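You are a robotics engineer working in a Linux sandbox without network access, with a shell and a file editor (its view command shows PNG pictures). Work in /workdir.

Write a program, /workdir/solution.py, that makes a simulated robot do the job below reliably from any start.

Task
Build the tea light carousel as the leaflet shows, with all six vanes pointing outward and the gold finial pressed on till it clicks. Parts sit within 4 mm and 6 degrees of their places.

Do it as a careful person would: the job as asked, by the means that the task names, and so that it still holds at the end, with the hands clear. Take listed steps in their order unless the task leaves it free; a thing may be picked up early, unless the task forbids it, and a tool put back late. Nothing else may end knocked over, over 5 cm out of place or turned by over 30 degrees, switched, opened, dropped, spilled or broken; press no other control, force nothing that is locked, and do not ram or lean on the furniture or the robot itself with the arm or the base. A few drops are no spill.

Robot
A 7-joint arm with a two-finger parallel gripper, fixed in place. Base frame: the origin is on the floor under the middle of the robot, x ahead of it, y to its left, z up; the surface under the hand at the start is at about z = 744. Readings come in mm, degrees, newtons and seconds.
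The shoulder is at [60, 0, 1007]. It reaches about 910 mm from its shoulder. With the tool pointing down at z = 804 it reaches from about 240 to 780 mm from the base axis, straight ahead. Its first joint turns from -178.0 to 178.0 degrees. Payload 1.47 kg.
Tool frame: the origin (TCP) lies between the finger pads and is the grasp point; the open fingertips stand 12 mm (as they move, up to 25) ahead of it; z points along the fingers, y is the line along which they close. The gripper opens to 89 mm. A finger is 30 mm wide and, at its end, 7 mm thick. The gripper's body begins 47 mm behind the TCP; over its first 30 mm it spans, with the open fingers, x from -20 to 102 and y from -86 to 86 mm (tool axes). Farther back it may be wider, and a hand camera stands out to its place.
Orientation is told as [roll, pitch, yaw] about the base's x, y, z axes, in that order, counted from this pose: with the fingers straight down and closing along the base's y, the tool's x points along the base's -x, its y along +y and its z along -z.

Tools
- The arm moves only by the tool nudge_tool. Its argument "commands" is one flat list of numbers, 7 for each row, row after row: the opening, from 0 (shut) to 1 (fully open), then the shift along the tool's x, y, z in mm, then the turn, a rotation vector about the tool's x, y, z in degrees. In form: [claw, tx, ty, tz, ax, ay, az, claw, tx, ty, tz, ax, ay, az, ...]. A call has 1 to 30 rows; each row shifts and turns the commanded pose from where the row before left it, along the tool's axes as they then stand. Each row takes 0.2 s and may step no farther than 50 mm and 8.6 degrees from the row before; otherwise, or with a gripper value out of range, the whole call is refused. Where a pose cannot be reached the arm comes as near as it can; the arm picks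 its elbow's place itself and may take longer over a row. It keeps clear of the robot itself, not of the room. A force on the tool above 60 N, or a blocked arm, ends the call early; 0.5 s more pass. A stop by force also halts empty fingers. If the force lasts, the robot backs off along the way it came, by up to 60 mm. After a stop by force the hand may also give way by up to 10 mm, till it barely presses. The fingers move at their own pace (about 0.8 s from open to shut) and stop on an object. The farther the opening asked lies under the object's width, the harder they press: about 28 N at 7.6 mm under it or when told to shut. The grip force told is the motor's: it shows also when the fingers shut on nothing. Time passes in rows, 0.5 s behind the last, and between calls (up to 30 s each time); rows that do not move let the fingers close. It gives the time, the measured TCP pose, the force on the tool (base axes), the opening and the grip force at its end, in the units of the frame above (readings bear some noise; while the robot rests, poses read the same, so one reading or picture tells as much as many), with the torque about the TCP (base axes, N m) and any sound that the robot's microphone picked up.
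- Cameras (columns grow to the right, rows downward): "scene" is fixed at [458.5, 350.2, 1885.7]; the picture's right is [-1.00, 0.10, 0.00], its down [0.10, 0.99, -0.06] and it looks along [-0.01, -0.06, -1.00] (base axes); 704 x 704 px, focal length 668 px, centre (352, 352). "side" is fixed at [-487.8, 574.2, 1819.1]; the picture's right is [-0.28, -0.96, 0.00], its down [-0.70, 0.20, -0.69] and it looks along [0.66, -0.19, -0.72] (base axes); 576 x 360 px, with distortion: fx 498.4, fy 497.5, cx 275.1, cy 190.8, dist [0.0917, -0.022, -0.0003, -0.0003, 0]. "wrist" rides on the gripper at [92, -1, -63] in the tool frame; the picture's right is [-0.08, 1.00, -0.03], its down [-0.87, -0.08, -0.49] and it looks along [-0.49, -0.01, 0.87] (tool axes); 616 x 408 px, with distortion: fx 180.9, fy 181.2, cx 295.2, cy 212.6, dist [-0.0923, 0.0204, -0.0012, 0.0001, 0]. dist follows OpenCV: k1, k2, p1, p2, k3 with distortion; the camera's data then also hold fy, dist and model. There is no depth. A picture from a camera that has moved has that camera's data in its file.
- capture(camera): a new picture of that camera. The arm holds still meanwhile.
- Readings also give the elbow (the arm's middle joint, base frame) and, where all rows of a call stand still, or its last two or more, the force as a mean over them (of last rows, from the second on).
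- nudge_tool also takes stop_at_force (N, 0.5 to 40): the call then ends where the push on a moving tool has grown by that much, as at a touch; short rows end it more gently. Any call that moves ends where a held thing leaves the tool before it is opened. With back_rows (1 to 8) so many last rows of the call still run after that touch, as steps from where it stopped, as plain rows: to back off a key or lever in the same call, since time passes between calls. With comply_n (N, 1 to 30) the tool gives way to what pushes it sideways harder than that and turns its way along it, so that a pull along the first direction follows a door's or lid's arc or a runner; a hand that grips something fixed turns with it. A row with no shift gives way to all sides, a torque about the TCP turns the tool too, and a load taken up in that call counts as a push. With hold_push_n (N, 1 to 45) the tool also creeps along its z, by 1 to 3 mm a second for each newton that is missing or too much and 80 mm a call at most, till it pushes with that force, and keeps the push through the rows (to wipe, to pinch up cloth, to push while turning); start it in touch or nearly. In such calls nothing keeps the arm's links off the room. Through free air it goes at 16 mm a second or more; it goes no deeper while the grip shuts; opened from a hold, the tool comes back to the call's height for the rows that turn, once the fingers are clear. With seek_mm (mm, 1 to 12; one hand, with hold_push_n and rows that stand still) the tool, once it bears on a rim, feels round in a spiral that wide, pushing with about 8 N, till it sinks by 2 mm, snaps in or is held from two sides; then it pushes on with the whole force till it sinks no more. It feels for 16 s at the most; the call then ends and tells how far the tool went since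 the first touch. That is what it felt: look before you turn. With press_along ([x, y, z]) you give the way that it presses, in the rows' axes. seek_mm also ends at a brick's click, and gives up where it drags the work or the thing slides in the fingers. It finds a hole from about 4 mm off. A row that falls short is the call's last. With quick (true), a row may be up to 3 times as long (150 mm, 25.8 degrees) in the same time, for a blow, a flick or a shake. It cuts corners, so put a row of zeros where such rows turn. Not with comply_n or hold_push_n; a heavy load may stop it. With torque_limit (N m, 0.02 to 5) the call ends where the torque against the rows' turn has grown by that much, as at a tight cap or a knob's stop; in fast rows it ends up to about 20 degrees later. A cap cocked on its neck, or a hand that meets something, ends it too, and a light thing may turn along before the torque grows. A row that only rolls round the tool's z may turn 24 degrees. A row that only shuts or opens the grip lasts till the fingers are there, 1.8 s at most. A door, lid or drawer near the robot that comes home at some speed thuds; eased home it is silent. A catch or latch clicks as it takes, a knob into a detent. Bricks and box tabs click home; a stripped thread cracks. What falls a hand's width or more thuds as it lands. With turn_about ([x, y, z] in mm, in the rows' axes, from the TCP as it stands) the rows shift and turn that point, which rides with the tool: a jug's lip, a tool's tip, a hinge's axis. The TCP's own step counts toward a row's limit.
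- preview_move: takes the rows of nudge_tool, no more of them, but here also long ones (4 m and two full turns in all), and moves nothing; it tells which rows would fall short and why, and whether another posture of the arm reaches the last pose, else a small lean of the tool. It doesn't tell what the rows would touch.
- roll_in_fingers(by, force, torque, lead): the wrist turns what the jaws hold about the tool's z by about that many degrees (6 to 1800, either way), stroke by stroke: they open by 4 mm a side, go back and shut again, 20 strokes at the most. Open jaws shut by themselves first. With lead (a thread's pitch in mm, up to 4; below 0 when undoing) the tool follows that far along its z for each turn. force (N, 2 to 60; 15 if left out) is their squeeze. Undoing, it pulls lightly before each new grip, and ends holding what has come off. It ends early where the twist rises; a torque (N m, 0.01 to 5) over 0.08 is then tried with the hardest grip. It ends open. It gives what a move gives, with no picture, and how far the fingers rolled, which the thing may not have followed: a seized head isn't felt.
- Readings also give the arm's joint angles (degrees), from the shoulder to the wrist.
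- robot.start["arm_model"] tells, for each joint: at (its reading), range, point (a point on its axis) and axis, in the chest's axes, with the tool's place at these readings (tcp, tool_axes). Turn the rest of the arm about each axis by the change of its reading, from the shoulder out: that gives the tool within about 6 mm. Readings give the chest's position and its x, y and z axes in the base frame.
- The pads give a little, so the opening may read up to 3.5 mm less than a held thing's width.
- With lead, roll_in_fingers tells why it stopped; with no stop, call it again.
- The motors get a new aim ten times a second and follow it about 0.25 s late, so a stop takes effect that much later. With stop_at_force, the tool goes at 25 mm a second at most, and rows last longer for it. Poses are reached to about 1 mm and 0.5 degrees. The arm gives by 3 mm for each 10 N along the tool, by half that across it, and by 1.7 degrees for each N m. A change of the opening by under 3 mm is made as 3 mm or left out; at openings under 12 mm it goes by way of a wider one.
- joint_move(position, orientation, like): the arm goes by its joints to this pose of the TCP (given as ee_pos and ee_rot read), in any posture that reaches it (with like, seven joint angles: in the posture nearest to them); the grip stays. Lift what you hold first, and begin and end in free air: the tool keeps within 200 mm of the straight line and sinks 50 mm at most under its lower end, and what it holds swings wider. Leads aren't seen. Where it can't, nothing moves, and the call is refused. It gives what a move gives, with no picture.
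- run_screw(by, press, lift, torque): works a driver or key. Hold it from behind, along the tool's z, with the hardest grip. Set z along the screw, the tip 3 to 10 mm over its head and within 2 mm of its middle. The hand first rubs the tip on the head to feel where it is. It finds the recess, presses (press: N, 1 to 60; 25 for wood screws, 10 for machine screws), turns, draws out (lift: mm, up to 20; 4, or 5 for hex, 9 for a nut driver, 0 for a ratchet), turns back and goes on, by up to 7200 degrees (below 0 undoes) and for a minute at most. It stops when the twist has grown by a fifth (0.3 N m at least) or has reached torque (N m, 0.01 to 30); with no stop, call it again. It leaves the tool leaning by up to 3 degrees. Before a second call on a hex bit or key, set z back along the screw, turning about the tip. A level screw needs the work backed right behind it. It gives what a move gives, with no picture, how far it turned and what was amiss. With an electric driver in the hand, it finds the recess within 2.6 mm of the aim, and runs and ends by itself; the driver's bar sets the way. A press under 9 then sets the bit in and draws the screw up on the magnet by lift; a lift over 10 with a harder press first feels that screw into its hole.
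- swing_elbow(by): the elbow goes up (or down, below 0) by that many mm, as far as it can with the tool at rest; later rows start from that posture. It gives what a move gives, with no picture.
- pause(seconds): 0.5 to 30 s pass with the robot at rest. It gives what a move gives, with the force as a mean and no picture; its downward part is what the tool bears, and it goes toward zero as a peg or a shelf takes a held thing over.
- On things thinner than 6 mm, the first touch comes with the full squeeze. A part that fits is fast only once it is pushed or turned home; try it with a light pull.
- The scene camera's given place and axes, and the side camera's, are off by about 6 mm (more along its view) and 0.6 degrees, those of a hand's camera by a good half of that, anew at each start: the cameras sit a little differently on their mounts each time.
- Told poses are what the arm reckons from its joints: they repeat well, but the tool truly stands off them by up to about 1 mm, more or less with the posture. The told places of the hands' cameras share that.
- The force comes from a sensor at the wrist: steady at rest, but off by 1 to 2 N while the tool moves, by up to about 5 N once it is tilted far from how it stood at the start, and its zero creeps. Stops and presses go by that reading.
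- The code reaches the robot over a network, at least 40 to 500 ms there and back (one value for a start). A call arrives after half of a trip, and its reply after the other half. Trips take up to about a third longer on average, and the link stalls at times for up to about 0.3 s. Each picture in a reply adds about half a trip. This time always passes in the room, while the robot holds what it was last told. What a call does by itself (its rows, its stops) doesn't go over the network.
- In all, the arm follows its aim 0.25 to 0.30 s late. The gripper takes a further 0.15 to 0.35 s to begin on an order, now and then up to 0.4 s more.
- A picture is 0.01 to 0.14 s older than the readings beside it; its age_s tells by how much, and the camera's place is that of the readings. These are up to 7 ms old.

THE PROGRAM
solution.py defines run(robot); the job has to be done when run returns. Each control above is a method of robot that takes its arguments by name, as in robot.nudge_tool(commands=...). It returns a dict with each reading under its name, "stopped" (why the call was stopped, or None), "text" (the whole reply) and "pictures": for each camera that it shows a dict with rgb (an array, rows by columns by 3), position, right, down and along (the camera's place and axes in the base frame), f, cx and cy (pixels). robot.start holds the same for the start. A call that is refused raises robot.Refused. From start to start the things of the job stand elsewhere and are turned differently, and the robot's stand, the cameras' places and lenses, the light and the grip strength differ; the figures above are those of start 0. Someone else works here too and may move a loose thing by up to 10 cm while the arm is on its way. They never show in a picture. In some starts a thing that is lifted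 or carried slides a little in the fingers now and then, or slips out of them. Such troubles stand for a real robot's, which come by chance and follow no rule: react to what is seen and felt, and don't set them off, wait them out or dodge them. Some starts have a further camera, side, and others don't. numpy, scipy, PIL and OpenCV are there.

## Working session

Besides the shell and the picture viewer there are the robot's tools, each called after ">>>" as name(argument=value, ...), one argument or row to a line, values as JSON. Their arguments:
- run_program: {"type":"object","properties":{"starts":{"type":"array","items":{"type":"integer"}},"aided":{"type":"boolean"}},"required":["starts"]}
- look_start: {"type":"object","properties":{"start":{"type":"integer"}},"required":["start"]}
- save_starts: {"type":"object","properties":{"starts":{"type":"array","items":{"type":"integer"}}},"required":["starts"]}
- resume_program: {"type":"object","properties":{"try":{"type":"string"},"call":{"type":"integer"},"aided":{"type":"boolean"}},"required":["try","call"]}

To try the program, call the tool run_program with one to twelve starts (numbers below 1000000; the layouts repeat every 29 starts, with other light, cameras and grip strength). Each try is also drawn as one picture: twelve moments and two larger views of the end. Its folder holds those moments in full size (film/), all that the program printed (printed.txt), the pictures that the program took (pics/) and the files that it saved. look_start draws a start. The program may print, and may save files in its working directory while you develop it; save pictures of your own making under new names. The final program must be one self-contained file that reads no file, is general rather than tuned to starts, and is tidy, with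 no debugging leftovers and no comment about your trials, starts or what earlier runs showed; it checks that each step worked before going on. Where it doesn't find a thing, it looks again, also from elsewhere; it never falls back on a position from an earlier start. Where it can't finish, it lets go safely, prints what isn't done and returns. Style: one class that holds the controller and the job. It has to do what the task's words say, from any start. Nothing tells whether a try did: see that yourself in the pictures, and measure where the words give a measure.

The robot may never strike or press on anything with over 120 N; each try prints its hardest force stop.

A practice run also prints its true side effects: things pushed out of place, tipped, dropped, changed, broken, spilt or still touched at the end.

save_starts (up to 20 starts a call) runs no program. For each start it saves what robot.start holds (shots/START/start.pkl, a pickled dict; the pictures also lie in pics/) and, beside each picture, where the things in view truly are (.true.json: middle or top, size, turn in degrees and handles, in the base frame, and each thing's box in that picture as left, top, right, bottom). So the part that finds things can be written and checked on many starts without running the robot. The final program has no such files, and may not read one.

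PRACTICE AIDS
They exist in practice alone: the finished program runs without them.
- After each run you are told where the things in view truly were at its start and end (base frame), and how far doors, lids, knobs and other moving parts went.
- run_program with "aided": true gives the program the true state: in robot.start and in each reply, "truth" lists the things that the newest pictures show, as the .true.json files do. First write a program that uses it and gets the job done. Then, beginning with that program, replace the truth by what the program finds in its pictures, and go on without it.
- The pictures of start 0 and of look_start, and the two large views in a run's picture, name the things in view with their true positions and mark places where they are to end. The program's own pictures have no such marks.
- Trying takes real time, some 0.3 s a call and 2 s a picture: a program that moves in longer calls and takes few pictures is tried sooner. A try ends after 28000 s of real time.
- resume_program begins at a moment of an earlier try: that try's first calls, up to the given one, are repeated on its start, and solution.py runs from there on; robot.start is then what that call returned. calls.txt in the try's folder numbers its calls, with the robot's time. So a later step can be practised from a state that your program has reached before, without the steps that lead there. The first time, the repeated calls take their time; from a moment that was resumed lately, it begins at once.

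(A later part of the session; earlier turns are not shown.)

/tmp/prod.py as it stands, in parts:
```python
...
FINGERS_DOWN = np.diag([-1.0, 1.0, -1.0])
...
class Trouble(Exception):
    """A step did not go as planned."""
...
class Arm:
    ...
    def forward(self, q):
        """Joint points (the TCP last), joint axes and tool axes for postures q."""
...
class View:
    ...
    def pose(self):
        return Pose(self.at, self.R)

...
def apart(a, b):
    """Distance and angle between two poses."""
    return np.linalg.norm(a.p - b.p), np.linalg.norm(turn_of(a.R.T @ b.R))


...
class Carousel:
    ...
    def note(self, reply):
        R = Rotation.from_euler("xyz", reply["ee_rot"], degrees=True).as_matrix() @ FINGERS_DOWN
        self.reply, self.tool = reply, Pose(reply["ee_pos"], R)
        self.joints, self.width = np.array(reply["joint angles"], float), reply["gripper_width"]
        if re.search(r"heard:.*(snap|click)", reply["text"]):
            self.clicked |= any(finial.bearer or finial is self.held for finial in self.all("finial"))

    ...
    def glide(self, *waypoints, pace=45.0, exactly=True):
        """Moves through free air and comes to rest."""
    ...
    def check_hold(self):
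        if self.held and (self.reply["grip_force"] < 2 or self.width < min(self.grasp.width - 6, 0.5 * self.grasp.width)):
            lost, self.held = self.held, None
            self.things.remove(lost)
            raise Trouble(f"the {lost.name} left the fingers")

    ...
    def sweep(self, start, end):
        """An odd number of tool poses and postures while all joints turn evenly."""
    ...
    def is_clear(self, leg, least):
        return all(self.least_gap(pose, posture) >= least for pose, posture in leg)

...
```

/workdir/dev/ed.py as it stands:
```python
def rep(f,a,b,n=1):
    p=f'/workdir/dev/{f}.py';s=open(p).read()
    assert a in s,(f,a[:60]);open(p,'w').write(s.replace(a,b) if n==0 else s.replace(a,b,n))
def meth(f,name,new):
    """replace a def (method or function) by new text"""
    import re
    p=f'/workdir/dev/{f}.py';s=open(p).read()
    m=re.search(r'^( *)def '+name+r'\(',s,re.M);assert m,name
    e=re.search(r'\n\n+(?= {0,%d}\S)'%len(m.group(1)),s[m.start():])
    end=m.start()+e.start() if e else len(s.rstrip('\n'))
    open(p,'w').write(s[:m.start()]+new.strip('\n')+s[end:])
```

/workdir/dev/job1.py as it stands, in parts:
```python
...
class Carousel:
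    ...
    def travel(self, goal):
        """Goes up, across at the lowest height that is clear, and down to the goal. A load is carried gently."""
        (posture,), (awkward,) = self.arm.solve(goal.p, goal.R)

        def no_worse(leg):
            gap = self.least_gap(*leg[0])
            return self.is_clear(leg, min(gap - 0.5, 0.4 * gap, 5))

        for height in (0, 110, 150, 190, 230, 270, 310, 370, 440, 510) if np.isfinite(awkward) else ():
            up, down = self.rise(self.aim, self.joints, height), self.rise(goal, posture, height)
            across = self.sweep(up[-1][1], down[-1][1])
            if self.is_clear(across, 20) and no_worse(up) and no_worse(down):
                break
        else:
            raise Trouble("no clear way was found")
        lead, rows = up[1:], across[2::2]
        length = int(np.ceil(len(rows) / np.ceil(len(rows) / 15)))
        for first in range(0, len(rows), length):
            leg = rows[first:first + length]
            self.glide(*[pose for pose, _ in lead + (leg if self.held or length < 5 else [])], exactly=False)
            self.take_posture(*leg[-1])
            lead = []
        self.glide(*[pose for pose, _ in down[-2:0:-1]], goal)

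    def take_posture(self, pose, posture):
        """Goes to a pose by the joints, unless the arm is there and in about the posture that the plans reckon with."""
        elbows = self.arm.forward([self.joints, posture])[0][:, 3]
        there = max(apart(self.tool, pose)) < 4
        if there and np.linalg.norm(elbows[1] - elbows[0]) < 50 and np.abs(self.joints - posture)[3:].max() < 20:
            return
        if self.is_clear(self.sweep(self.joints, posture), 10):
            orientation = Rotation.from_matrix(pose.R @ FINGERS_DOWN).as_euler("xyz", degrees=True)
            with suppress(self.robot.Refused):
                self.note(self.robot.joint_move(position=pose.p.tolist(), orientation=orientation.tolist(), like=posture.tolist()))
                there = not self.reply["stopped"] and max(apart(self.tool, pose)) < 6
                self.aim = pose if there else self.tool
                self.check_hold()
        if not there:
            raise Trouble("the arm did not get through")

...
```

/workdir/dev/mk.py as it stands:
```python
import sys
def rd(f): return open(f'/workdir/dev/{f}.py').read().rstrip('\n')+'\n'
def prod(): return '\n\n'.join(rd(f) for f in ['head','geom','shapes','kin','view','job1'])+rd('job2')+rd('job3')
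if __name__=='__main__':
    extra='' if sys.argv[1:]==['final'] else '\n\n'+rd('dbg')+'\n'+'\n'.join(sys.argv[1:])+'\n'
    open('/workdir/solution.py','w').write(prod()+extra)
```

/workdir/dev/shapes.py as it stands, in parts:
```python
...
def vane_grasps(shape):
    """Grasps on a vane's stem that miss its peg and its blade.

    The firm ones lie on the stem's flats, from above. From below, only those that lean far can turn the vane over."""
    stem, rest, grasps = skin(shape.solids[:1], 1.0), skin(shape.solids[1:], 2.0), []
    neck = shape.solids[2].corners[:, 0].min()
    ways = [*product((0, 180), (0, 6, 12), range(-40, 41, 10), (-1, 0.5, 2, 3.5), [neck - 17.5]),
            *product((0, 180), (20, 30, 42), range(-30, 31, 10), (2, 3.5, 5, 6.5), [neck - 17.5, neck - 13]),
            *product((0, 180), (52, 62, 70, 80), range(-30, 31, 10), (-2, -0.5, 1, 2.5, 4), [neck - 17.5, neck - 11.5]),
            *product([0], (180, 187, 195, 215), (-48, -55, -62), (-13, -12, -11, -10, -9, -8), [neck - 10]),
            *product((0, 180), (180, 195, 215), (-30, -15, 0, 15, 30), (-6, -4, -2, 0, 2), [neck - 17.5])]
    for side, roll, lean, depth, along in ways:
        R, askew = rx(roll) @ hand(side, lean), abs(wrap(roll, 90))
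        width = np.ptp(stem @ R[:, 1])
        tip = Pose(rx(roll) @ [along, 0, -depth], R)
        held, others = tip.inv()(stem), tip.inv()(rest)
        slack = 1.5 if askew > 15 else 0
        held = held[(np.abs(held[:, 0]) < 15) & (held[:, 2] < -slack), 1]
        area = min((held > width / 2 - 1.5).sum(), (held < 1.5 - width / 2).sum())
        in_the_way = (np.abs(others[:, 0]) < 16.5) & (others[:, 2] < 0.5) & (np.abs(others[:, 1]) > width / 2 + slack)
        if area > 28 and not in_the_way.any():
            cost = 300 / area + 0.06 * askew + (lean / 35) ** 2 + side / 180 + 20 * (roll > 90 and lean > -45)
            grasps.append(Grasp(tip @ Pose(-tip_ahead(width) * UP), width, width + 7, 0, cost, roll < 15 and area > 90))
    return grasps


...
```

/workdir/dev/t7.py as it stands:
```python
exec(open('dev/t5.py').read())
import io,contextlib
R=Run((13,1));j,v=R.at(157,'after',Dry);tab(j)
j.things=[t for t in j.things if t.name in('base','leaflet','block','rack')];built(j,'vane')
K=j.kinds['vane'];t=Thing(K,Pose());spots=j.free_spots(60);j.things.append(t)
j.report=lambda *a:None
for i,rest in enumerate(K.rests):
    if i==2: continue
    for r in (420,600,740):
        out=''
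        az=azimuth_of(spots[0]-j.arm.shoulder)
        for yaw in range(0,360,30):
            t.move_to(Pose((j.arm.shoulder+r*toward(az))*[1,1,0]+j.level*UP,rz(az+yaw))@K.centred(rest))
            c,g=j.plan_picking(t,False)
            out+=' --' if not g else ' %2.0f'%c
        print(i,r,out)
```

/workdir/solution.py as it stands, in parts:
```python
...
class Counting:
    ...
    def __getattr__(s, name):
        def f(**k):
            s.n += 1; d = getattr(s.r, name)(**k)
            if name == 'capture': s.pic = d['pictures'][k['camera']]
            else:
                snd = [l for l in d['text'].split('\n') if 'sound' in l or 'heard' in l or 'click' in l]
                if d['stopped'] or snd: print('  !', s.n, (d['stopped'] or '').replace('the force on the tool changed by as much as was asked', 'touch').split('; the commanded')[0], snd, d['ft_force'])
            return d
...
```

>>> run_program(
  starts=[1],
)

```text
start 1: the program ran to its end; ended at 19 s after 14 calls; force stops 0; side effects: none; picture: runs/017_start1/film.png
truly, at the start (base frame, mm): carousel base middle [492.0, 111.0, 767.0], turned -98.0 degrees; tea light middle [298.0, -192.0, 750.0], turned -135.0 degrees; tea light middle [429.0, -369.0, 750.0], turned -98.0 degrees; tea light middle [421.0, -276.0, 750.0], turned -154.0 degrees; tea light middle [601.0, -405.0, 750.0], turned -43.0 degrees; carousel spindle middle [449.0, -111.0, 849.0], turned -30.0 degrees; turntable middle [387.0, 374.0, 756.0], turned 145.0 degrees; fir tree middle [703.0, 152.0, 771.0], turned -23.0 degrees; fir tree middle [645.0, 85.0, 771.0], turned -85.0 degrees; fir tree middle [342.0, -288.0, 771.0], turned -164.0 degrees; fir tree middle [505.0, -294.0, 771.0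], turned -105.0 degrees; vane hub middle [625.0, 605.0, 750.0], turned 86.0 degrees; wooden vane middle [665.0, 256.0, 749.0], turned 75.0 degrees; wooden vane middle [406.0, 571.0, 749.0], turned 123.0 degrees; wooden vane middle [610.0, 454.0, 749.0], turned 69.0 degrees; wooden vane middle [341.0, 195.0, 749.0], turned -85.0 degrees
truly, at the end (base frame, mm): carousel base middle [492.0, 111.0, 767.0], turned -98.0 degrees; tea light middle [298.0, -192.0, 750.0], turned -135.0 degrees; tea light middle [429.0, -369.0, 750.0], turned -98.0 degrees; tea light middle [421.0, -276.0, 750.0], turned -154.0 degrees; tea light middle [601.0, -405.0, 750.0], turned -43.0 degrees; carousel spindle middle [449.0, -111.0, 849.0], turned -30.0 degrees; turntable middle [387.0, 374.0, 756.0], turned 145.0 degrees; fir tree middle [703.0, 152.0, 771.0], turned -23.0 degrees; fir tree middle [645.0, 85.0, 771.0], turned -85.0 degrees; fir tree middle [342.0, -288.0, 771.0], turned -164.0 degrees; fir tree middle [505.0, -294.0, 771.0], turned -105.0 degrees; vane hub middle [625.0, 605.0, 750.0], turned 86.0 degrees; wooden vane middle [665.0, 256.0, 749.0], turned 75.0 degrees; wooden vane middle [406.0, 571.0, 749.0], turned 123.0 degrees; wooden vane middle [610.0, 454.0, 749.0], turned 69.0 degrees; wooden vane middle [341.0, 195.0, 749.0], turned -85.0 degrees
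```

```bash
cd /workdir && dev/p 017
```

```text
/workdir/runs/017_start1
finding the base: the arm did not get through.
3 5s   feel True off [-0.27 -0.17  0.07] F [-0.3, 0.2, -0.1]
finding the base: the arm did not get through.
5 8s   feel True off [-0.63 -0.33 -0.13] F [0.2, 0.4, -0.1]
finding the base: the arm did not get through.
7 11s   feel True off [-0.49 -0.39 -0.02] F [0.4, 0.2, 0.0]
finding the base: the arm did not get through.
9 14s   feel True off [-0.55 -0.24 -0.02] F [0.2, -0.1, -0.5]
finding the base: the arm did not get through.
11 17s   feel True off [-0.21 -0.1   0.28] F [0.0, -0.2, -0.1]
finding the base: the arm did not get through.
13 19s   feel False off [ -0.67   0.54 -36.52] F [0.5, 0.0, -0.2]
Not done: finding the base and the steps after it.
END finding the base cpu 2 real 10
```

```bash
cd /workdir && head -c 1800 runs/017_start1/calls.txt; ls runs/017_start1; grep -n joint_move runs/015_start3/calls.txt | head -3 | cut -c1-300
```

```text
1 2.6 s joint_move
2 5.3 s nudge_tool
3 8.2 s nudge_tool
4 11.1 s nudge_tool
5 14.0 s nudge_tool
6 16.9 s nudge_tool
7 18.6 s nudge_tool
calls.txt
film
film.png
pics
printed.txt
solution.py
start.pkl
```

```bash
cd /workdir && cat > /tmp/e.py <<'EOF'
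exec(open('/workdir/dev/ed.py').read())
rep('dbg','''            s.n += 1; d = getattr(s.r, name)(**k)
''','''            try: d = getattr(s.r, name)(**k)
            except s.Refused as e: print('  REFUSED', s.n, name, str(e)[:200]); raise
            s.n += 1
            if name == 'joint_move' and np.abs(np.array(k['position']) - d['ee_pos']).max() > 3: print('  JM', s.n, np.array(k['position']), np.array(k['orientation']), np.array(k['like']), d['text'][:400].replace('\\n', ' | '))
''')
EOF
python3 /tmp/e.py; python3 dev/mk.py "TRIES=2" "UPTO='tea light'"; grep -v '^ *$' runs/016_start2/printed.txt | cut -c1-300 | head -20; grep -n -B3 -A8 joint_move runs/016_start2/solution.py | tail -30
```

```text
[-90. -42.  -0. 130.  -0.  92.   0.] -> [ 0.76 -0.28 -0.59  0.19 -0.3  -0.22  0.56] dt 3.5 real 1.5 [0.3  0.41] None [  60. -260. 1100.]
[ 78. -58. -15. 158. -49.  54. -40.] -> [-2.47  0.52  1.8   0.27  1.95 -1.32 -1.22] dt 4.3 real 1.9 [0.75 0.25] None [ 292.  251. 1059.]
time: 7.8
ee_pos: [291.3, 251.6, 1058.4]
ee_rot: [40.9, -7.6, -55.5]
ft_force: [-0.9, -0.6, 0.1]
ft_torque: [0.05, -0.09, 0.01]
gripper_width: 88.8
grip_force: 0.0
joint angles: [75.5, -57.9, -13.1, 158.0, -46.9, 53.1, -41.6]
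elbow: [15.8, -217.1, 1206.0]
chest position: [-0.2, -0.0, 1006.9]
chest axes: [[1.0, 0.0, 0.0], [0.0, 1.0, 0.0], [0.0, 0.0, 1.0]]
[ -6. -50.  -8. 144. -25.  73. -20.] -> [-0.09 -0.24 -0.05  0.19  0.17 -0.06 -0.11] dt 2.6 real 1.4 [0.5  0.32] None [ 325. -147. 1075.]
[ 78. -58. -15. 158. -49.  54. -40.] -> [-2.37  0.22  1.6   0.47  1.85 -1.52 -1.42] dt 2.6 real 1.2 [0.75 0.15] None [ 292.  251. 1059.]
True [ 71.3 -55.3 -16.2 167.5 -55.8  41.6 -34.4] [ 74. -55. -18. 167. -57.  43. -33.]
True [ 62.5 -43.2 -16.1 172.3 -72.5  25.5 -19.1] [ 85. -51. -36. 171. -83.  43. -14.]
True [  61.   -23.8  -17.   168.3 -109.9   18.8   19.9] [  40.  -22.    5.  167. -113.   11.   27.]
True [ 59.7 -43.1 -13.6 172.6 -70.1  23.8 -21. ]
True [ 69.  -54.9 -14.5 167.6 -53.5  40.  -36.2]
1674-    def jm(q):
1675-        pts,_,R = j.arm.forward(q); p = Pose(pts[0,-1], R[0]); t = j.reply['time']; t0=time.time()
1676-        try:
1677:            j.note(robot.joint_move(position=p.p.tolist(), orientation=Rotation.from_matrix(p.R @ FINGERS_DOWN).as_euler('xyz', degrees=True).tolist(), like=[float(a) for a in q]))
1678-        except robot.Refused as e: print('refused', e); return
1679-        j.aim = p; print(np.round(q), '->', j.joints - q, 'dt %.1f real %.1f' % (j.reply['time'] - t, time.time()-t0), np.round(apart(p, j.tool), 2), j.reply['stopped'], p.p.round())
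1680-    def go(p, R): jm(j.arm.solve(p, R)[0][0])
1681-    go([60,-260,1100], hand(-90))
1682-    q = np.array([42.85,-16.66,3.61,165.02,-122.3,14.73,38.]); pts,_,R = j.arm.forward(q)
1683-    top = j.arm.solve(pts[0,-1] + 230*UP, R[0], q)[0][0]
1684-    a = j.joints.copy(); jm(top); print(j.reply['text'])
1685-    jm((a + top) / 2); jm(top)
```

>>> run_program(
  starts=[1],
)

```text
start 1: the program ran to its end; ended at 9 s after 6 calls; force stops 0; side effects: none; picture: runs/018_start1/film.png
truly, at the start (base frame, mm): carousel base middle [492.0, 111.0, 767.0], turned -98.0 degrees; tea light middle [298.0, -192.0, 750.0], turned -135.0 degrees; tea light middle [429.0, -369.0, 750.0], turned -98.0 degrees; tea light middle [421.0, -276.0, 750.0], turned -154.0 degrees; tea light middle [601.0, -405.0, 750.0], turned -43.0 degrees; carousel spindle middle [449.0, -111.0, 849.0], turned -30.0 degrees; turntable middle [387.0, 374.0, 756.0], turned 145.0 degrees; fir tree middle [703.0, 152.0, 771.0], turned -23.0 degrees; fir tree middle [645.0, 85.0, 771.0], turned -85.0 degrees; fir tree middle [342.0, -288.0, 771.0], turned -164.0 degrees; fir tree middle [505.0, -294.0, 771.0], turned -105.0 degrees; vane hub middle [625.0, 605.0, 750.0], turned 86.0 degrees; wooden vane middle [665.0, 256.0, 749.0], turned 75.0 degrees; wooden vane middle [406.0, 571.0, 749.0], turned 123.0 degrees; wooden vane middle [610.0, 454.0, 749.0], turned 69.0 degrees; wooden vane middle [341.0, 195.0, 749.0], turned -85.0 degrees
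truly, at the end (base frame, mm): carousel base middle [492.0, 111.0, 767.0], turned -98.0 degrees; tea light middle [298.0, -192.0, 750.0], turned -135.0 degrees; tea light middle [429.0, -369.0, 750.0], turned -98.0 degrees; tea light middle [421.0, -276.0, 750.0], turned -154.0 degrees; tea light middle [601.0, -405.0, 750.0], turned -43.0 degrees; carousel spindle middle [449.0, -111.0, 849.0], turned -30.0 degrees; turntable middle [387.0, 374.0, 756.0], turned 145.0 degrees; fir tree middle [703.0, 152.0, 771.0], turned -23.0 degrees; fir tree middle [645.0, 85.0, 771.0], turned -85.0 degrees; fir tree middle [342.0, -288.0, 771.0], turned -164.0 degrees; fir tree middle [505.0, -294.0, 771.0], turned -105.0 degrees; vane hub middle [625.0, 605.0, 750.0], turned 86.0 degrees; wooden vane middle [665.0, 256.0, 749.0], turned 75.0 degrees; wooden vane middle [406.0, 571.0, 749.0], turned 123.0 degrees; wooden vane middle [610.0, 454.0, 749.0], turned 69.0 degrees; wooden vane middle [341.0, 195.0, 749.0], turned -85.0 degrees
```

```bash
cd /workdir && dev/p 018
```

```text
/workdir/runs/018_start1
  REFUSED 1 joint_move it found no way there; nothing moved
finding the base: the arm did not get through.
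2 5s   feel True off [-0.37 -0.17  0.47] F [0.0, -0.1, -0.5]
  REFUSED 2 joint_move it found no way there; nothing moved
finding the base: the arm did not get through.
3 8s   feel True off [-0.43 -0.33 -0.03] F [0.2, 0.3, 0.1]
Not done: finding the base and the steps after it.
  REFUSED 3 joint_move it found no way there; nothing moved
END finding the base cpu 1 real 4
```

```bash
cd /workdir && dev/x "
class Rb:
    start=pickle.load(open('runs/018_start1/start.pkl','rb'));n=0
j=Dbg(Rb);g=j.parking_places()[0];q=j.arm.solve(g.p,g.R)[0][0];print(j.tool.p,j.joints,g.p,q)
ac=j.sweep(j.joints,q);print(len(ac[2::2]))
for p,qq in ac[2::4]: print(p.p,qq.round())
"
```

```text
[ 437.1 -150.7 1069.8] [-45.5 -15.1  20.6 114.7   5.4  79.7 153.4] [ 163.52 -238.36 1096.9 ] [-66.51 -42.     0.   130.92   0.    91.08  -0.  ]
16
[ 421.43 -163.96 1072.49] [-47. -17.  19. 116.   5.  80. 144.]
[ 388.15 -188.45 1078.9 ] [-49. -20.  17. 118.   4.  82. 125.]
[ 353.38 -208.34 1084.66] [-52. -24.  14. 120.   4.  83. 105.]
[ 317.76 -223.57 1089.54] [-55. -27.  12. 122.   3.  85.  86.]
[ 281.94 -234.2  1093.39] [-57. -30.   9. 124.   2.  86.  67.]
[ 246.53 -240.4  1096.05] [-60. -34.   6. 126.   2.  88.  48.]
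[ 212.11 -242.43 1097.41] [-63. -37.   4. 128.   1.  89.  29.]
[ 179.24 -240.6  1097.42] [-65. -40.   1. 130.   0.  90.  10.]
```

View /workdir/runs/018_start1/film.png

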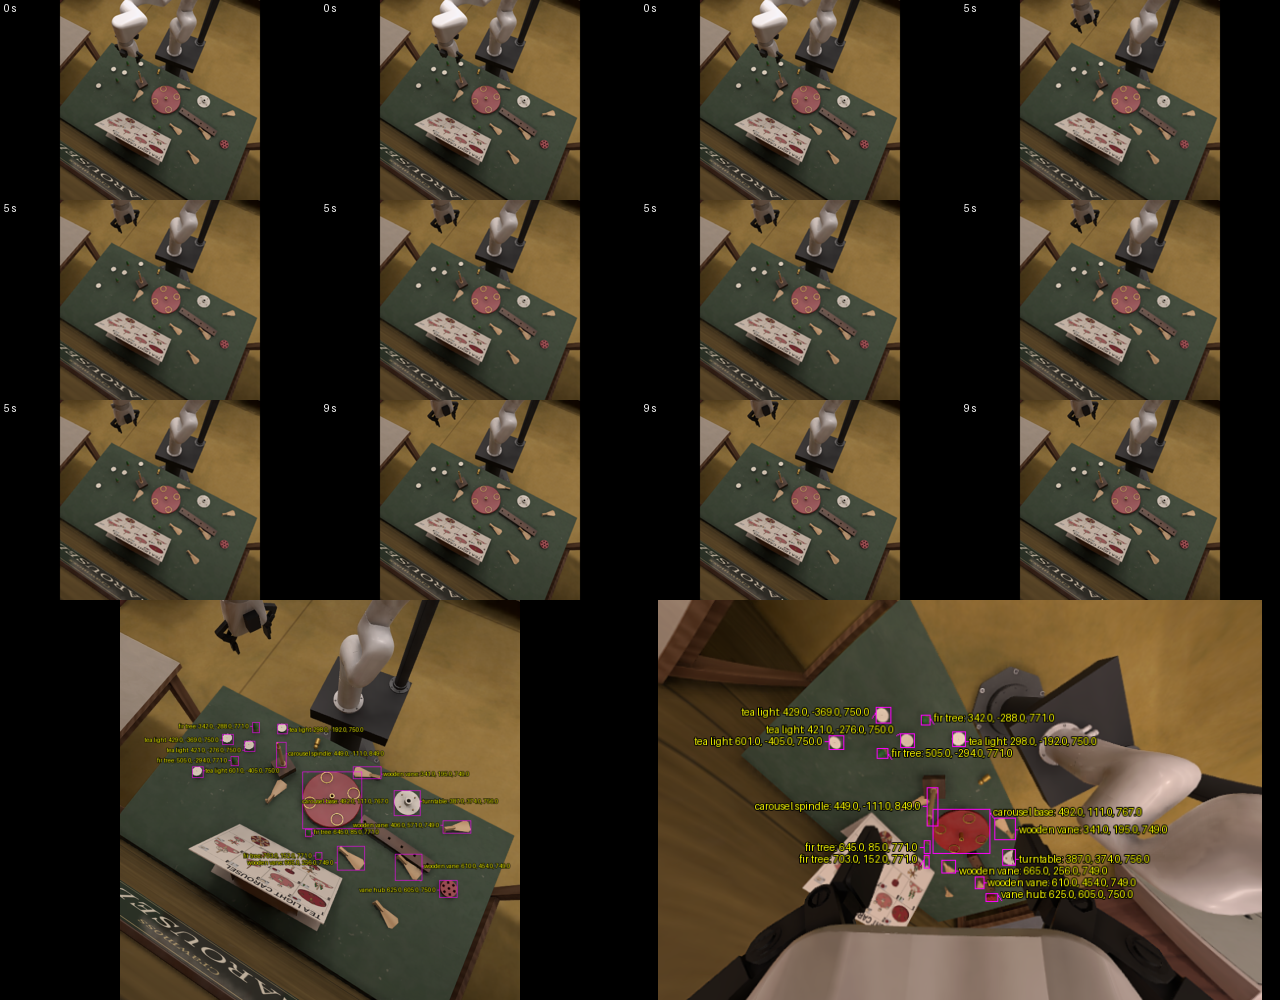

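```bash
cd /workdir && cat > /tmp/e.py <<'EOF'
exec(open('/workdir/dev/ed.py').read())
rep('job1','''        lead, rows = up[1:], across[2::2]
''','''        lead, rows = [pose for pose, _ in up[1:]], across[2::2]
''')
rep('job1','''            self.glide(*[pose for pose, _ in lead + (leg if self.held or length < 5 else [])], exactly=False)
            self.take_posture(*leg[-1])
            lead = []
''','''            by_joints = length > 4 and not self.held
            self.glide(*lead, *[pose for pose, _ in leg if not by_joints], exactly=False)
            if not self.take_posture(*leg[-1]):
                self.glide(*[pose for pose, _ in (leg if by_joints else leg[-1:])])
            lead = []
''')
meth('job1','take_posture','''
    def take_posture(self, pose, posture):
        """Goes to a pose by the joints, unless the arm is there in about that posture. Tells whether it is there."""
        elbows = self.arm.forward([self.joints, posture])[0][:, 3]
        alike = np.linalg.norm(elbows[1] - elbows[0]) < 50 and np.abs(self.joints - posture)[3:].max() < 20
        if not (alike and max(apart(self.tool, pose)) < 4) and self.is_clear(self.sweep(self.joints, posture), 10):
            orientation = Rotation.from_matrix(pose.R @ FINGERS_DOWN).as_euler("xyz", degrees=True)
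            with suppress(self.robot.Refused):
                self.note(self.robot.joint_move(position=pose.p.tolist(), orientation=orientation.tolist(), like=posture.tolist()))
                self.aim = pose if max(apart(self.tool, pose)) < 4 and not self.reply["stopped"] else self.tool
                self.check_hold()
                if self.reply["stopped"]:
                    raise Trouble(f"the arm did not get through ({self.reply['stopped']})")
        return max(apart(self.tool, pose)) < 6
''')
EOF
python3 /tmp/e.py; python3 dev/mk.py
```

```text
(no output)
```

>>> run_program(
  starts=[1],
)

```text
start 1: the program ran to its end; ended at 1045 s after 607 calls; force stops 0; side effects: none; picture: runs/019_start1/film.png
truly, at the start (base frame, mm): carousel base middle [492.0, 111.0, 767.0], turned -98.0 degrees; tea light middle [298.0, -192.0, 750.0], turned -135.0 degrees; tea light middle [429.0, -369.0, 750.0], turned -98.0 degrees; tea light middle [421.0, -276.0, 750.0], turned -154.0 degrees; tea light middle [601.0, -405.0, 750.0], turned -43.0 degrees; carousel spindle middle [449.0, -111.0, 849.0], turned -30.0 degrees; turntable middle [387.0, 374.0, 756.0], turned 145.0 degrees; fir tree middle [703.0, 152.0, 771.0], turned -23.0 degrees; fir tree middle [645.0, 85.0, 771.0], turned -85.0 degrees; fir tree middle [342.0, -288.0, 771.0], turned -164.0 degrees; fir tree middle [505.0, -294.0, 771.0], turned -105.0 degrees; vane hub middle [625.0, 605.0, 750.0], turned 86.0 degrees; wooden vane middle [665.0, 256.0, 749.0], turned 75.0 degrees; wooden vane middle [406.0, 571.0, 749.0], turned 123.0 degrees; wooden vane middle [610.0, 454.0, 749.0], turned 69.0 degrees; wooden vane middle [341.0, 195.0, 749.0], turned -85.0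 degrees
truly, at the end (base frame, mm): carousel base middle [492.0, 111.0, 767.0], turned -98.0 degrees; tea light middle [560.0, 160.0, 770.0], turned -37.0 degrees; tea light middle [443.0, 178.0, 770.0], turned -19.0 degrees; tea light middle [542.0, 43.0, 770.0], turned 167.0 degrees; tea light middle [426.0, 61.0, 770.0], turned -51.0 degrees; carousel spindle middle [494.0, 111.0, 863.0], turned -94.0 degrees; turntable middle [493.0, 111.0, 815.0], turned 139.0 degrees; fir tree middle [471.0, 86.0, 836.0], turned 74.0 degrees; fir tree middle [468.0, 133.0, 836.0], turned 130.0 degrees; fir tree middle [516.0, 137.0, 835.0], turned -145.0 degrees; fir tree middle [519.0, 89.0, 835.0], turned 168.0 degrees; vane hub middle [495.0, 111.0, 942.0], turned 51.0 degrees; wooden vane middle [519.0, 49.0, 950.0], turned -69.0 degrees; wooden vane middle [471.0, 173.0, 950.0], turned 111.0 degrees; wooden vane middle [453.0, 60.0, 951.0], turned -129.0 degrees; wooden vane middle [561.0, 101.0, 949.0], turned -9.0 degrees
```

```bash
cd /workdir && dev/q
```

```text
## 019_start1
  REFUSED 1 joint_move it found no way there; nothing moved
  REFUSED 20 joint_move it found no way there; nothing moved
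 23 calibrated 0.982 743.37 [491.52 110.9 743.37] 36.72 [-0.4 -0.58 0.63 0.07 0.21 -0.28] [ 3.71 2.53 -4.17 0. -0.09 -0.27]
  REFUSED 24 joint_move it found no way there; nothing moved
tea 46 feel False off [ 0.76 -0.01 5.14] F [0.1, -0.1, -0.2]
tea 54 feel False off [0.35 0.06 4.93] F [0.0, 0.0, 0.1]
tea 56 feel False off [-0.79 0.08 5.43] F [0.1, 0.0, -0.2]
hub 300 recognise vane {'reach': 12} False 0.03 [592. 414. 762.] [0. 0. 0.] 0.86
fini 348 feel False off [ 0.18 -0.39 6.57] F [-0.4, 1.0, 0.2]
fini  ! 351 ['heard: snap'] [-0.1, 1.2, 25.7]
vane 373 inhand True [0.29 0.4 0.08] [ 0.18 0.48 -0.32] [-0.17 0.08] 0.73
vane 377 seat 0.43 [ 2.58 -0.35 0.01] [ 1.25 -2.89 -0.55]
vane 377 plan False 24.81 az -12 z [ 0.05 0.25 -0.97] gc 23.4 cpu 0.1
vane 382 plan False 24.77 az -12 z [ 0.05 0.25 -0.97] gc 23.4 cpu 0.1
vane 388 PUTDOWN
vane 393 plan False 10.21 az -127 z [-0.59 -0.46 -0.66] gc 6.5 cpu 0.2
vane 399 plan False 9.61 az -125 z [-0.58 -0.48 -0.66] gc 6.5 cpu 0.2
vane 404 inhand False [-0.19 -0.61 -0.15] [1.89 1.05 3.08]
vane 405 PUTDOWN
vane 417 recognise vane {} True 0.65 [ 510. -270. 762.] [23.47 10.16 0.02] 0.86
vane 433 inhand True [ 0.11 -0.01 -0.08] [ 0.13 0.57 -0.14] [-0.19 0.11] 0.76
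vane 433 bearer [ 2.57 -0.28 -0.04] [0.04 0.87 0.56] tilt [0.96 0.08] [0.75 0.68]
vane 458 bearer [ 0.33 -0.18 0.33] [ 0.02 0.06 -2.78] tilt [ 1.22 -0. ] [0.69 0.73]
vane 464 seat 0.73 [ 0.63 -0.04 0.44] [-2.15 3.1 -0.28]
vane 490 seat 0.75 [ 0.3 -0.02 0.24] [-0.23 2.5 -0.05]
vane 490 plan False inf cpu 0.2
vane 496 plan False inf cpu 0.2
vane 496 DRAG [591.88 412.32 761.64]
vane 498 feel False off [ 0.23 -0.6 6.83] F [0.3, 1.1, 0.1]
vane  REFUSED 502 joint_move it found no way there; nothing moved
vane 505 plan False 9.32 az 69 z [-0.02 0.01 -1. ] gc 4.8 cpu 0.3
vane 513 plan False 8.77 az 69 z [-0.02 0.01 -1. ] gc 4.8 cpu 0.3
vane 519 PUTDOWN
vane 548 plan False 4.59 az 79 z [ 0.53 0.14 -0.83] gc 2.3 cpu 0.2
vane 556 plan False 3.87 az 74 z [ 0.49 -0.02 -0.87] gc 1.8 cpu 0.2
vane 559 plan False 3.86 az 74 z [ 0.49 -0.02 -0.87] gc 1.8 cpu 0.2
vane 565 PUTDOWN
vane  REFUSED 600 joint_move it found no way there; nothing moved
vane END None cpu 121 real 1043
```

```bash
cd /workdir && dev/w 19 1 25 62; dev/w 19 1 362 378; dev/w 19 1 496 519; ls runs/019_start1/film; python3 -c "
import cv2;im=cv2.imread('runs/019_start1/film.png');cv2.imwrite('v/a.png',im[600:])"
```

```text
26 survey {}
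26 ===== tea light
26 plan True -0.1 az -60 z [-0. -0. -1.] gc 0.0 cpu 0.7
31 recognise tea light {} True 0.87 [ 298. -191. 743.] [ 1.02 2.52 -0.01] 1.0
31 plan True -0.12 az -62 z [ 0. 0. -1.] gc 0.0 cpu 0.7
34 feel True off [-0.21 -0.01 0.17] F [0.2, 0.1, 0.1]
35 fingers 32.71 36.7 15.2 F [0.3, 0.0, 0.2]
43 bearer [ 0.26 0.06 -0.13] [0.02 0. 0.04] tilt [ 0. -0.02] [0.75 0.64]
45 bearer [-0.05 -0.06 0.1 ] [ 0.02 -0.01 0.02] tilt [-0. -0.03] [0.77 0.61 0.63]
46 feel False off [ 0.76 -0.01 5.14] F [0.1, -0.1, -0.2]
51 bearer [ 0.07 -0.08 -0.2 ] [-0.01 0.01 -0.06] tilt [ 0. -0.02] [0.76 0.68]
53 bearer [ 0.02 -0.03 0.03] [0. 0.01 0.03] tilt [ 0.02 -0.03] [0.76 0.68 0.64]
54 feel False off [0.35 0.06 4.93] F [0.0, 0.0, 0.1]
56 feel False off [-0.79 0.08 5.43] F [0.1, 0.0, -0.2]
58 feel True off [0.89 0.34 1.83] F [0.1, 0.3, 3.0]
59 fingers 42.21 41.5 0.1 F [0.9, -0.3, 1.9]
61 seat 0.81 [-0.05 0.1 0.3 ] [ 0.85 0.42 -0.34]
61 ===== tea light
61 plan True 3.11 az 30 z [-0. -0. -1.] gc 0.0 cpu 0.9
362 feel True off [ 0.3 -0.41 -0.12] F [0.2, 1.1, -0.6]
363 fingers 0.0 10.8 28.1 F [0.1, 1.3, -0.3]
371 bearer [ 0.14 -0.06 -0.16] [-0.19 0.19 -0.32] tilt [0.12 0.14] [0.77 0.75]
373 inhand True [0.29 0.4 0.08] [ 0.18 0.48 -0.32] [-0.17 0.08] 0.73
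373 bearer [ 0.08 -0.03 -0. ] [ 0.02 -0.04 -0.04] tilt [0.09 0.11] [0.75 0.75 0.79]
374 feel True off [0.07 0.24 1.6 ] F [-0.3, 1.5, 1.6]
375 fingers 15.98 16.1 0.2 F [-0.4, 1.3, -0.9]
377 seat 0.43 [ 2.58 -0.35 0.01] [ 1.25 -2.89 -0.55]
377 ===== vane
377 plan True inf cpu 0.0
377 plan False 24.81 az -12 z [ 0.05 0.25 -0.97] gc 23.4 cpu 0.1
496 recognise vane {} True 1.03 [592. 412. 762.] [ 0.19 -1.47 0. ] 0.86
496 plan True inf cpu 0.1
496 plan False inf cpu 0.2
496 DRAG [591.88 412.32 761.64]
498 feel False off [ 0.23 -0.6 6.83] F [0.3, 1.1, 0.1]
REFUSED 502 joint_move it found no way there; nothing moved
505 survey {}
505 ===== vane
505 plan True inf cpu 0.1
505 plan False 9.32 az 69 z [-0.02 0.01 -1. ] gc 4.8 cpu 0.3
513 recognise vane {} True 1.09 [602. 403. 762.] [-0.25 -1.34 -0. ] 0.86
513 plan True inf cpu 0.1
513 plan False 8.77 az 69 z [-0.02 0.01 -1. ] gc 4.8 cpu 0.3
516 feel True off [0.19 0.42 0.63] F [0.6, 1.3, -0.5]
517 fingers 0.0 10.8 28.3 F [0.6, 1.0, 3.6]
518 inhand False [-0.06 0.3 -0.18] [ 0.27 0.03 -1.82]
519 PUTDOWN
00_0s.png
01_34s.png
02_78s.png
03_116s.png
04_168s.png
05_237s.png
06_378s.png
07_527s.png
08_651s.png
09_773s.png
10_917s.png
11_1045s.png
```

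View /workdir/v/a.png

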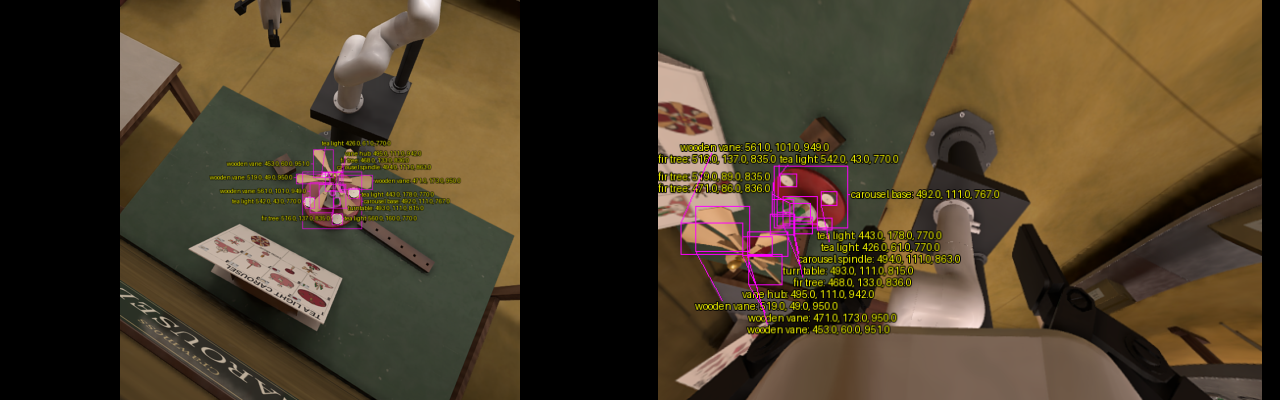

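```bash
cd /workdir && dev/x "
R=Run((19,1));print(list(R.L)[:30])
many([(19,1,33,'tea light',35),(19,1,36,None,35),(19,1,45,None,35),(19,1,377,'vane',50)],size=450)
for n in (33,36,41,43,45,53):
    j,v=R.at(n,'after');print(n,j.in_hand and (j.in_hand.p,turn_of(j.in_hand.R),(j.tool@j.in_hand).p),j.tool.p,j.aim.p,j.tool.R[:,2])
print([j.seat_pose('tea light',k).p for k in range(4)])
"
```

```text
[4, 7, 9, 11, 13, 15, 17, 19, 23, 26, 28, 31, 33, 36, 41, 43, 45, 49, 51, 53, 61, 65, 68, 70, 73, 78, 80, 82, 86, 90]
33 None [ 297.54 -191.18  793.25] [ 297.98 -191.13  793.19] [ 0.  0. -1.]
36 (array([ 0.03, -0.17, 29.76]), array([-155.75,   89.69,   -0.  ]), array([ 297.83, -190.66,  742.78])) [ 297.63 -190.77  772.54] [ 298.01 -190.69  772.33] [ 0.  0. -1.]
41 (array([ 0.23, -0.3 , 29.58]), array([-155.57,   89.59,   -0.41]), array([562.48,  88.41, 807.06])) [562.53  88.06 836.64] [562.28  88.46 837.03] [-0. -0. -1.]
43 (array([ 0.19, -0.27, 29.63]), array([-155.64,   89.63,   -0.14]), array([491.2 , 185.07, 806.27])) [491.25 184.69 835.9 ] [490.63 184.64 836.67] [-0.  0. -1.]
45 (array([ 0.09, -0.3 , 29.74]), array([-155.71,   89.67,    0.03]), array([558.92, 159.99, 773.94])) [558.81 159.8  803.68] [558.55 160.31 803.76] [ 0.01 -0.   -1.  ]
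53 (array([ 0.08, -0.28, 29.75]), array([-155.87,   89.76,   -0.01]), array([559.38, 161.08, 773.73])) [559.47 160.72 803.48] [558.8  160.59 803.68] [ 0.  0. -1.]
[array([558.71, 160.71, 762.52]), array([441.91, 177.65, 762.56]), array([424.96,  60.85, 762.51]), array([541.76,  43.91, 762.46])]
```

View /workdir/v/a.png

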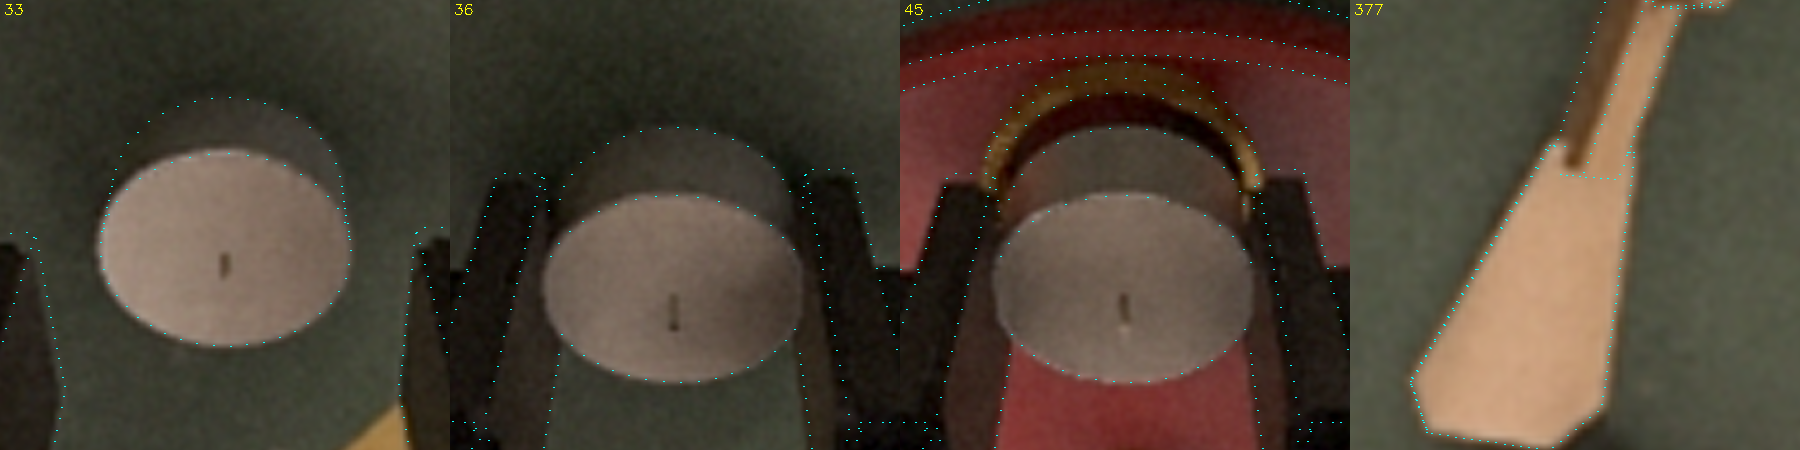

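```bash
cd /workdir && cat > /tmp/e.py <<'EOF'
exec(open('/workdir/dev/ed.py').read())
rep('shapes','(180, 195, 215), (-30, -15, 0, 15, 30), (-6, -4, -2, 0, 2), [neck - 17.5]','(180, 205, 220), (-30, -15, 0, 15, 30), (-6, -4, -2, 0, 2), [neck - 17.5, neck - 10]')
rep('shapes','(180, 187, 195, 215), (-48','(180, 187), (-48')
EOF
python3 /tmp/e.py; dev/x "exec(open('dev/t7.py').read())" | tail -6; python3 dev/mk.py
```

```text
4 420  16 13 12 11 11 11 11 11 11 13 19 20
4 600  12 12 11 10 14 25 25 25 25 10 10 12
4 740  12 11 10 24 25 28 28 -- -- -- 10 10
5 420  -- -- -- -- -- -- -- -- -- -- -- --
5 600  -- -- -- -- -- -- -- -- -- -- -- --
5 740  -- -- -- -- -- -- -- -- -- -- -- --
```

>>> run_program(
  starts=[2,4,5,6],
)

```text
start 2: the program ran to its end; ended at 986 s after 493 calls; force stops 0; side effects: none; picture: runs/020_start2/film.png
truly, at the start (base frame, mm): carousel base middle [518.0, -104.0, 768.0], turned 119.0 degrees; tea light middle [581.0, -396.0, 752.0], turned -168.0 degrees; tea light middle [327.0, -212.0, 752.0], turned -51.0 degrees; tea light middle [575.0, -538.0, 752.0], turned 161.0 degrees; tea light middle [318.0, -388.0, 752.0], turned -121.0 degrees; carousel spindle middle [538.0, -311.0, 847.0], turned 167.0 degrees; turntable middle [286.0, -23.0, 758.0], turned 46.0 degrees; fir tree middle [362.0, -348.0, 772.0], turned 120.0 degrees; fir tree middle [312.0, -142.0, 772.0], turned 123.0 degrees; fir tree middle [431.0, -349.0, 772.0], turned -55.0 degrees; fir tree middle [375.0, -573.0, 772.0], turned 130.0 degrees; vane hub middle [328.0, 189.0, 752.0], turned 131.0 degrees; wooden vane middle [368.0, 103.0, 752.0], turned 157.0 degrees; wooden vane middle [324.0, 318.0, 751.0], turned 124.0 degrees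; wooden vane middle [441.0, 432.0, 751.0], turned 86.0 degrees; wooden vane middle [596.0, 231.0, 751.0], turned -85.0 degrees
truly, at the end (base frame, mm): carousel base middle [518.0, -104.0, 768.0], turned 119.0 degrees; tea light middle [497.0, -181.0, 771.0], turned -93.0 degrees; tea light middle [595.0, -125.0, 771.0], turned 8.0 degrees; tea light middle [440.0, -82.0, 771.0], turned -105.0 degrees; tea light middle [540.0, -27.0, 771.0], turned -106.0 degrees; carousel spindle middle [519.0, -104.0, 860.0], turned 61.0 degrees; turntable middle [518.0, -104.0, 814.0], turned -61.0 degrees; fir tree middle [534.0, -133.0, 834.0], turned 87.0 degrees; fir tree middle [548.0, -88.0, 834.0], turned -151.0 degrees; fir tree middle [502.0, -75.0, 835.0], turned 125.0 degrees; fir tree middle [490.0, -120.0, 834.0], turned 159.0 degrees; vane hub middle [520.0, -105.0, 936.0], turned 16.0 degrees; wooden vane middle [566.0, -150.0, 943.0], turned -44.0 degrees; wooden vane middle [535.0, -43.0, 944.0], turned 76.0 degrees; wooden vane middle [458.0, -123.0, 944.0], turned -164.0 degrees; wooden vane middle [474.0, -61.0, 945.0], turned 136.0 degrees

start 4: the program ran to its end; ended at 913 s after 534 calls; force stops 0; side effects: none; picture: runs/020_start4/film.png
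truly, at the start (base frame, mm): carousel base middle [595.0, 297.0, 755.0], turned -50.0 degrees; tea light middle [708.0, 19.0, 738.0], turned 155.0 degrees; tea light middle [301.0, 267.0, 738.0], turned 11.0 degrees; tea light middle [781.0, -103.0, 738.0], turned 23.0 degrees; tea light middle [371.0, 223.0, 738.0], turned 124.0 degrees; carousel spindle middle [642.0, 141.0, 837.0], turned -31.0 degrees; turntable middle [270.0, 366.0, 744.0], turned -26.0 degrees; fir tree middle [778.0, 188.0, 759.0], turned 85.0 degrees; fir tree middle [494.0, -21.0, 759.0], turned -60.0 degrees; fir tree middle [584.0, -18.0, 759.0], turned -98.0 degrees; fir tree middle [416.0, 75.0, 759.0], turned -173.0 degrees; vane hub middle [434.0, 263.0, 738.0], turned 150.0 degrees; wooden vane middle [408.0, 635.0, 737.0], turned 75.0 degrees; wooden vane middle [124.0, 578.0, 738.0], turned -70.0 degrees; wooden vane middle [272.0, 753.0, 737.0], turned 73.0 degrees; wooden vane middle [238.0, 503.0, 737.0], turned 31.0 degrees
truly, at the end (base frame, mm): carousel base middle [595.0, 297.0, 755.0], turned -50.0 degrees; tea light middle [588.0, 214.0, 758.0], turned -177.0 degrees; tea light middle [679.0, 291.0, 758.0], turned 83.0 degrees; tea light middle [511.0, 304.0, 758.0], turned 50.0 degrees; tea light middle [602.0, 382.0, 758.0], turned 137.0 degrees; carousel spindle middle [596.0, 298.0, 851.0], turned -29.0 degrees; turntable middle [595.0, 298.0, 803.0], turned -61.0 degrees; fir tree middle [579.0, 328.0, 824.0], turned -48.0 degrees; fir tree middle [566.0, 282.0, 825.0], turned 178.0 degrees; fir tree middle [613.0, 268.0, 824.0], turned 99.0 degrees; fir tree middle [626.0, 315.0, 823.0], turned -147.0 degrees; vane hub middle [597.0, 299.0, 931.0], turned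 115.0 degrees; wooden vane middle [531.0, 305.0, 940.0], turned 175.0 degrees; wooden vane middle [626.0, 239.0, 939.0], turned -65.0 degrees; wooden vane middle [559.0, 244.0, 940.0], turned -125.0 degrees; wooden vane middle [635.0, 354.0, 938.0], turned 55.0 degrees

start 5: the program ran to its end; ended at 1007 s after 518 calls; force stops 0; side effects: none; picture: runs/020_start5/film.png
truly, at the start (base frame, mm): carousel base middle [479.0, 1.0, 762.0], turned -70.0 degrees; tea light middle [541.0, -387.0, 745.0], turned 139.0 degrees; tea light middle [395.0, -184.0, 745.0], turned -102.0 degrees; tea light middle [409.0, -313.0, 745.0], turned -158.0 degrees; tea light middle [311.0, 407.0, 745.0], turned -44.0 degrees; carousel spindle middle [611.0, -230.0, 844.0], turned 111.0 degrees; turntable middle [353.0, 203.0, 751.0], turned -81.0 degrees; fir tree middle [439.0, -194.0, 766.0], turned -98.0 degrees; fir tree middle [300.0, -166.0, 766.0], turned -160.0 degrees; fir tree middle [349.0, -375.0, 766.0], turned 113.0 degrees; fir tree middle [636.0, -46.0, 766.0], turned 126.0 degrees; vane hub middle [631.0, -452.0, 745.0], turned 167.0 degrees; wooden vane middle [477.0, 537.0, 744.0], turned 146.0 degrees; wooden vane middle [500.0, 373.0, 764.0], turned 8.0 degrees; wooden vane middle [508.0, 321.0, 764.0], turned 8.0 degrees; wooden vane middle [261.0, 262.0, 744.0], turned -90.0 degrees
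truly, at the end (base frame, mm): carousel base middle [479.0, 1.0, 762.0], turned -70.0 degrees; tea light middle [404.0, 35.0, 765.0], turned 175.0 degrees; tea light middle [555.0, -35.0, 765.0], turned -125.0 degrees; tea light middle [513.0, 76.0, 765.0], turned -95.0 degrees; tea light middle [445.0, -75.0, 765.0], turned -142.0 degrees; carousel spindle middle [480.0, 0.0, 858.0], turned 163.0 degrees; turntable middle [480.0, 1.0, 810.0], turned -129.0 degrees; fir tree middle [502.0, 27.0, 830.0], turned -4.0 degrees; fir tree middle [507.0, -21.0, 830.0], turned -155.0 degrees; fir tree middle [459.0, -26.0, 831.0], turned -33.0 degrees; fir tree middle [454.0, 22.0, 831.0], turned -33.0 degrees; vane hub middle [481.0, 0.0, 937.0], turned -27.0 degrees; wooden vane middle [422.0, 30.0, 946.0], turned 153.0 degrees; wooden vane middle [426.0, -36.0, 946.0], turned -147.0 degrees; wooden vane middle [485.0, -66.0, 945.0], turned -87.0 degrees; wooden vane middle [537.0, 37.0, 944.0], turned 33.0 degrees

start 6: the program ran to its end; ended at 1040 s after 565 calls; force stops 0; side effects: none; picture: runs/020_start6/film.png
truly, at the start (base frame, mm): carousel base middle [495.0, 78.0, 764.0], turned -79.0 degrees; tea light middle [444.0, -261.0, 748.0], turned -9.0 degrees; tea light middle [381.0, -187.0, 748.0], turned -73.0 degrees; tea light middle [352.0, -97.0, 748.0], turned 45.0 degrees; tea light middle [632.0, -342.0, 748.0], turned -64.0 degrees; carousel spindle middle [572.0, -147.0, 842.0], turned -48.0 degrees; turntable middle [324.0, 248.0, 753.0], turned 151.0 degrees; fir tree middle [676.0, -185.0, 767.0], turned -83.0 degrees; fir tree middle [680.0, -12.0, 767.0], turned 68.0 degrees; fir tree middle [628.0, 92.0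, 767.0], turned 133.0 degrees; fir tree middle [462.0, -391.0, 767.0], turned -117.0 degrees; vane hub middle [305.0, -312.0, 748.0], turned 54.0 degrees; wooden vane middle [678.0, 391.0, 747.0], turned -63.0 degrees; wooden vane middle [495.0, 608.0, 747.0], turned 129.0 degrees; wooden vane middle [557.0, 390.0, 765.0], turned 0.0 degrees; wooden vane middle [577.0, 304.0, 747.0], turned 107.0 degrees
truly, at the end (base frame, mm): carousel base middle [495.0, 78.0, 764.0], turned -79.0 degrees; tea light middle [451.0, 12.0, 766.0], turned 53.0 degrees; tea light middle [539.0, 145.0, 766.0], turned -66.0 degrees; tea light middle [561.0, 35.0, 766.0], turned -67.0 degrees; tea light middle [429.0, 123.0, 766.0], turned -36.0 degrees; carousel spindle middle [496.0, 79.0, 855.0], turned -109.0 degrees; turntable middle [496.0, 79.0, 809.0], turned 60.0 degrees; fir tree middle [468.0, 95.0, 829.0], turned 171.0 degrees; fir tree middle [480.0, 51.0, 829.0], turned -131.0 degrees; fir tree middle [512.0, 107.0, 828.0], turned 117.0 degrees; fir tree middle [525.0, 63.0, 829.0], turned -71.0 degrees; vane hub middle [497.0, 80.0, 930.0], turned 60.0 degrees; wooden vane middle [528.0, 25.0, 938.0], turned -60.0 degrees; wooden vane middle [434.0, 81.0, 938.0], turned 180.0 degrees; wooden vane middle [465.0, 26.0, 938.0], turned -120.0 degrees; wooden vane middle [466.0, 135.0, 937.0], turned 120.0 degrees
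```

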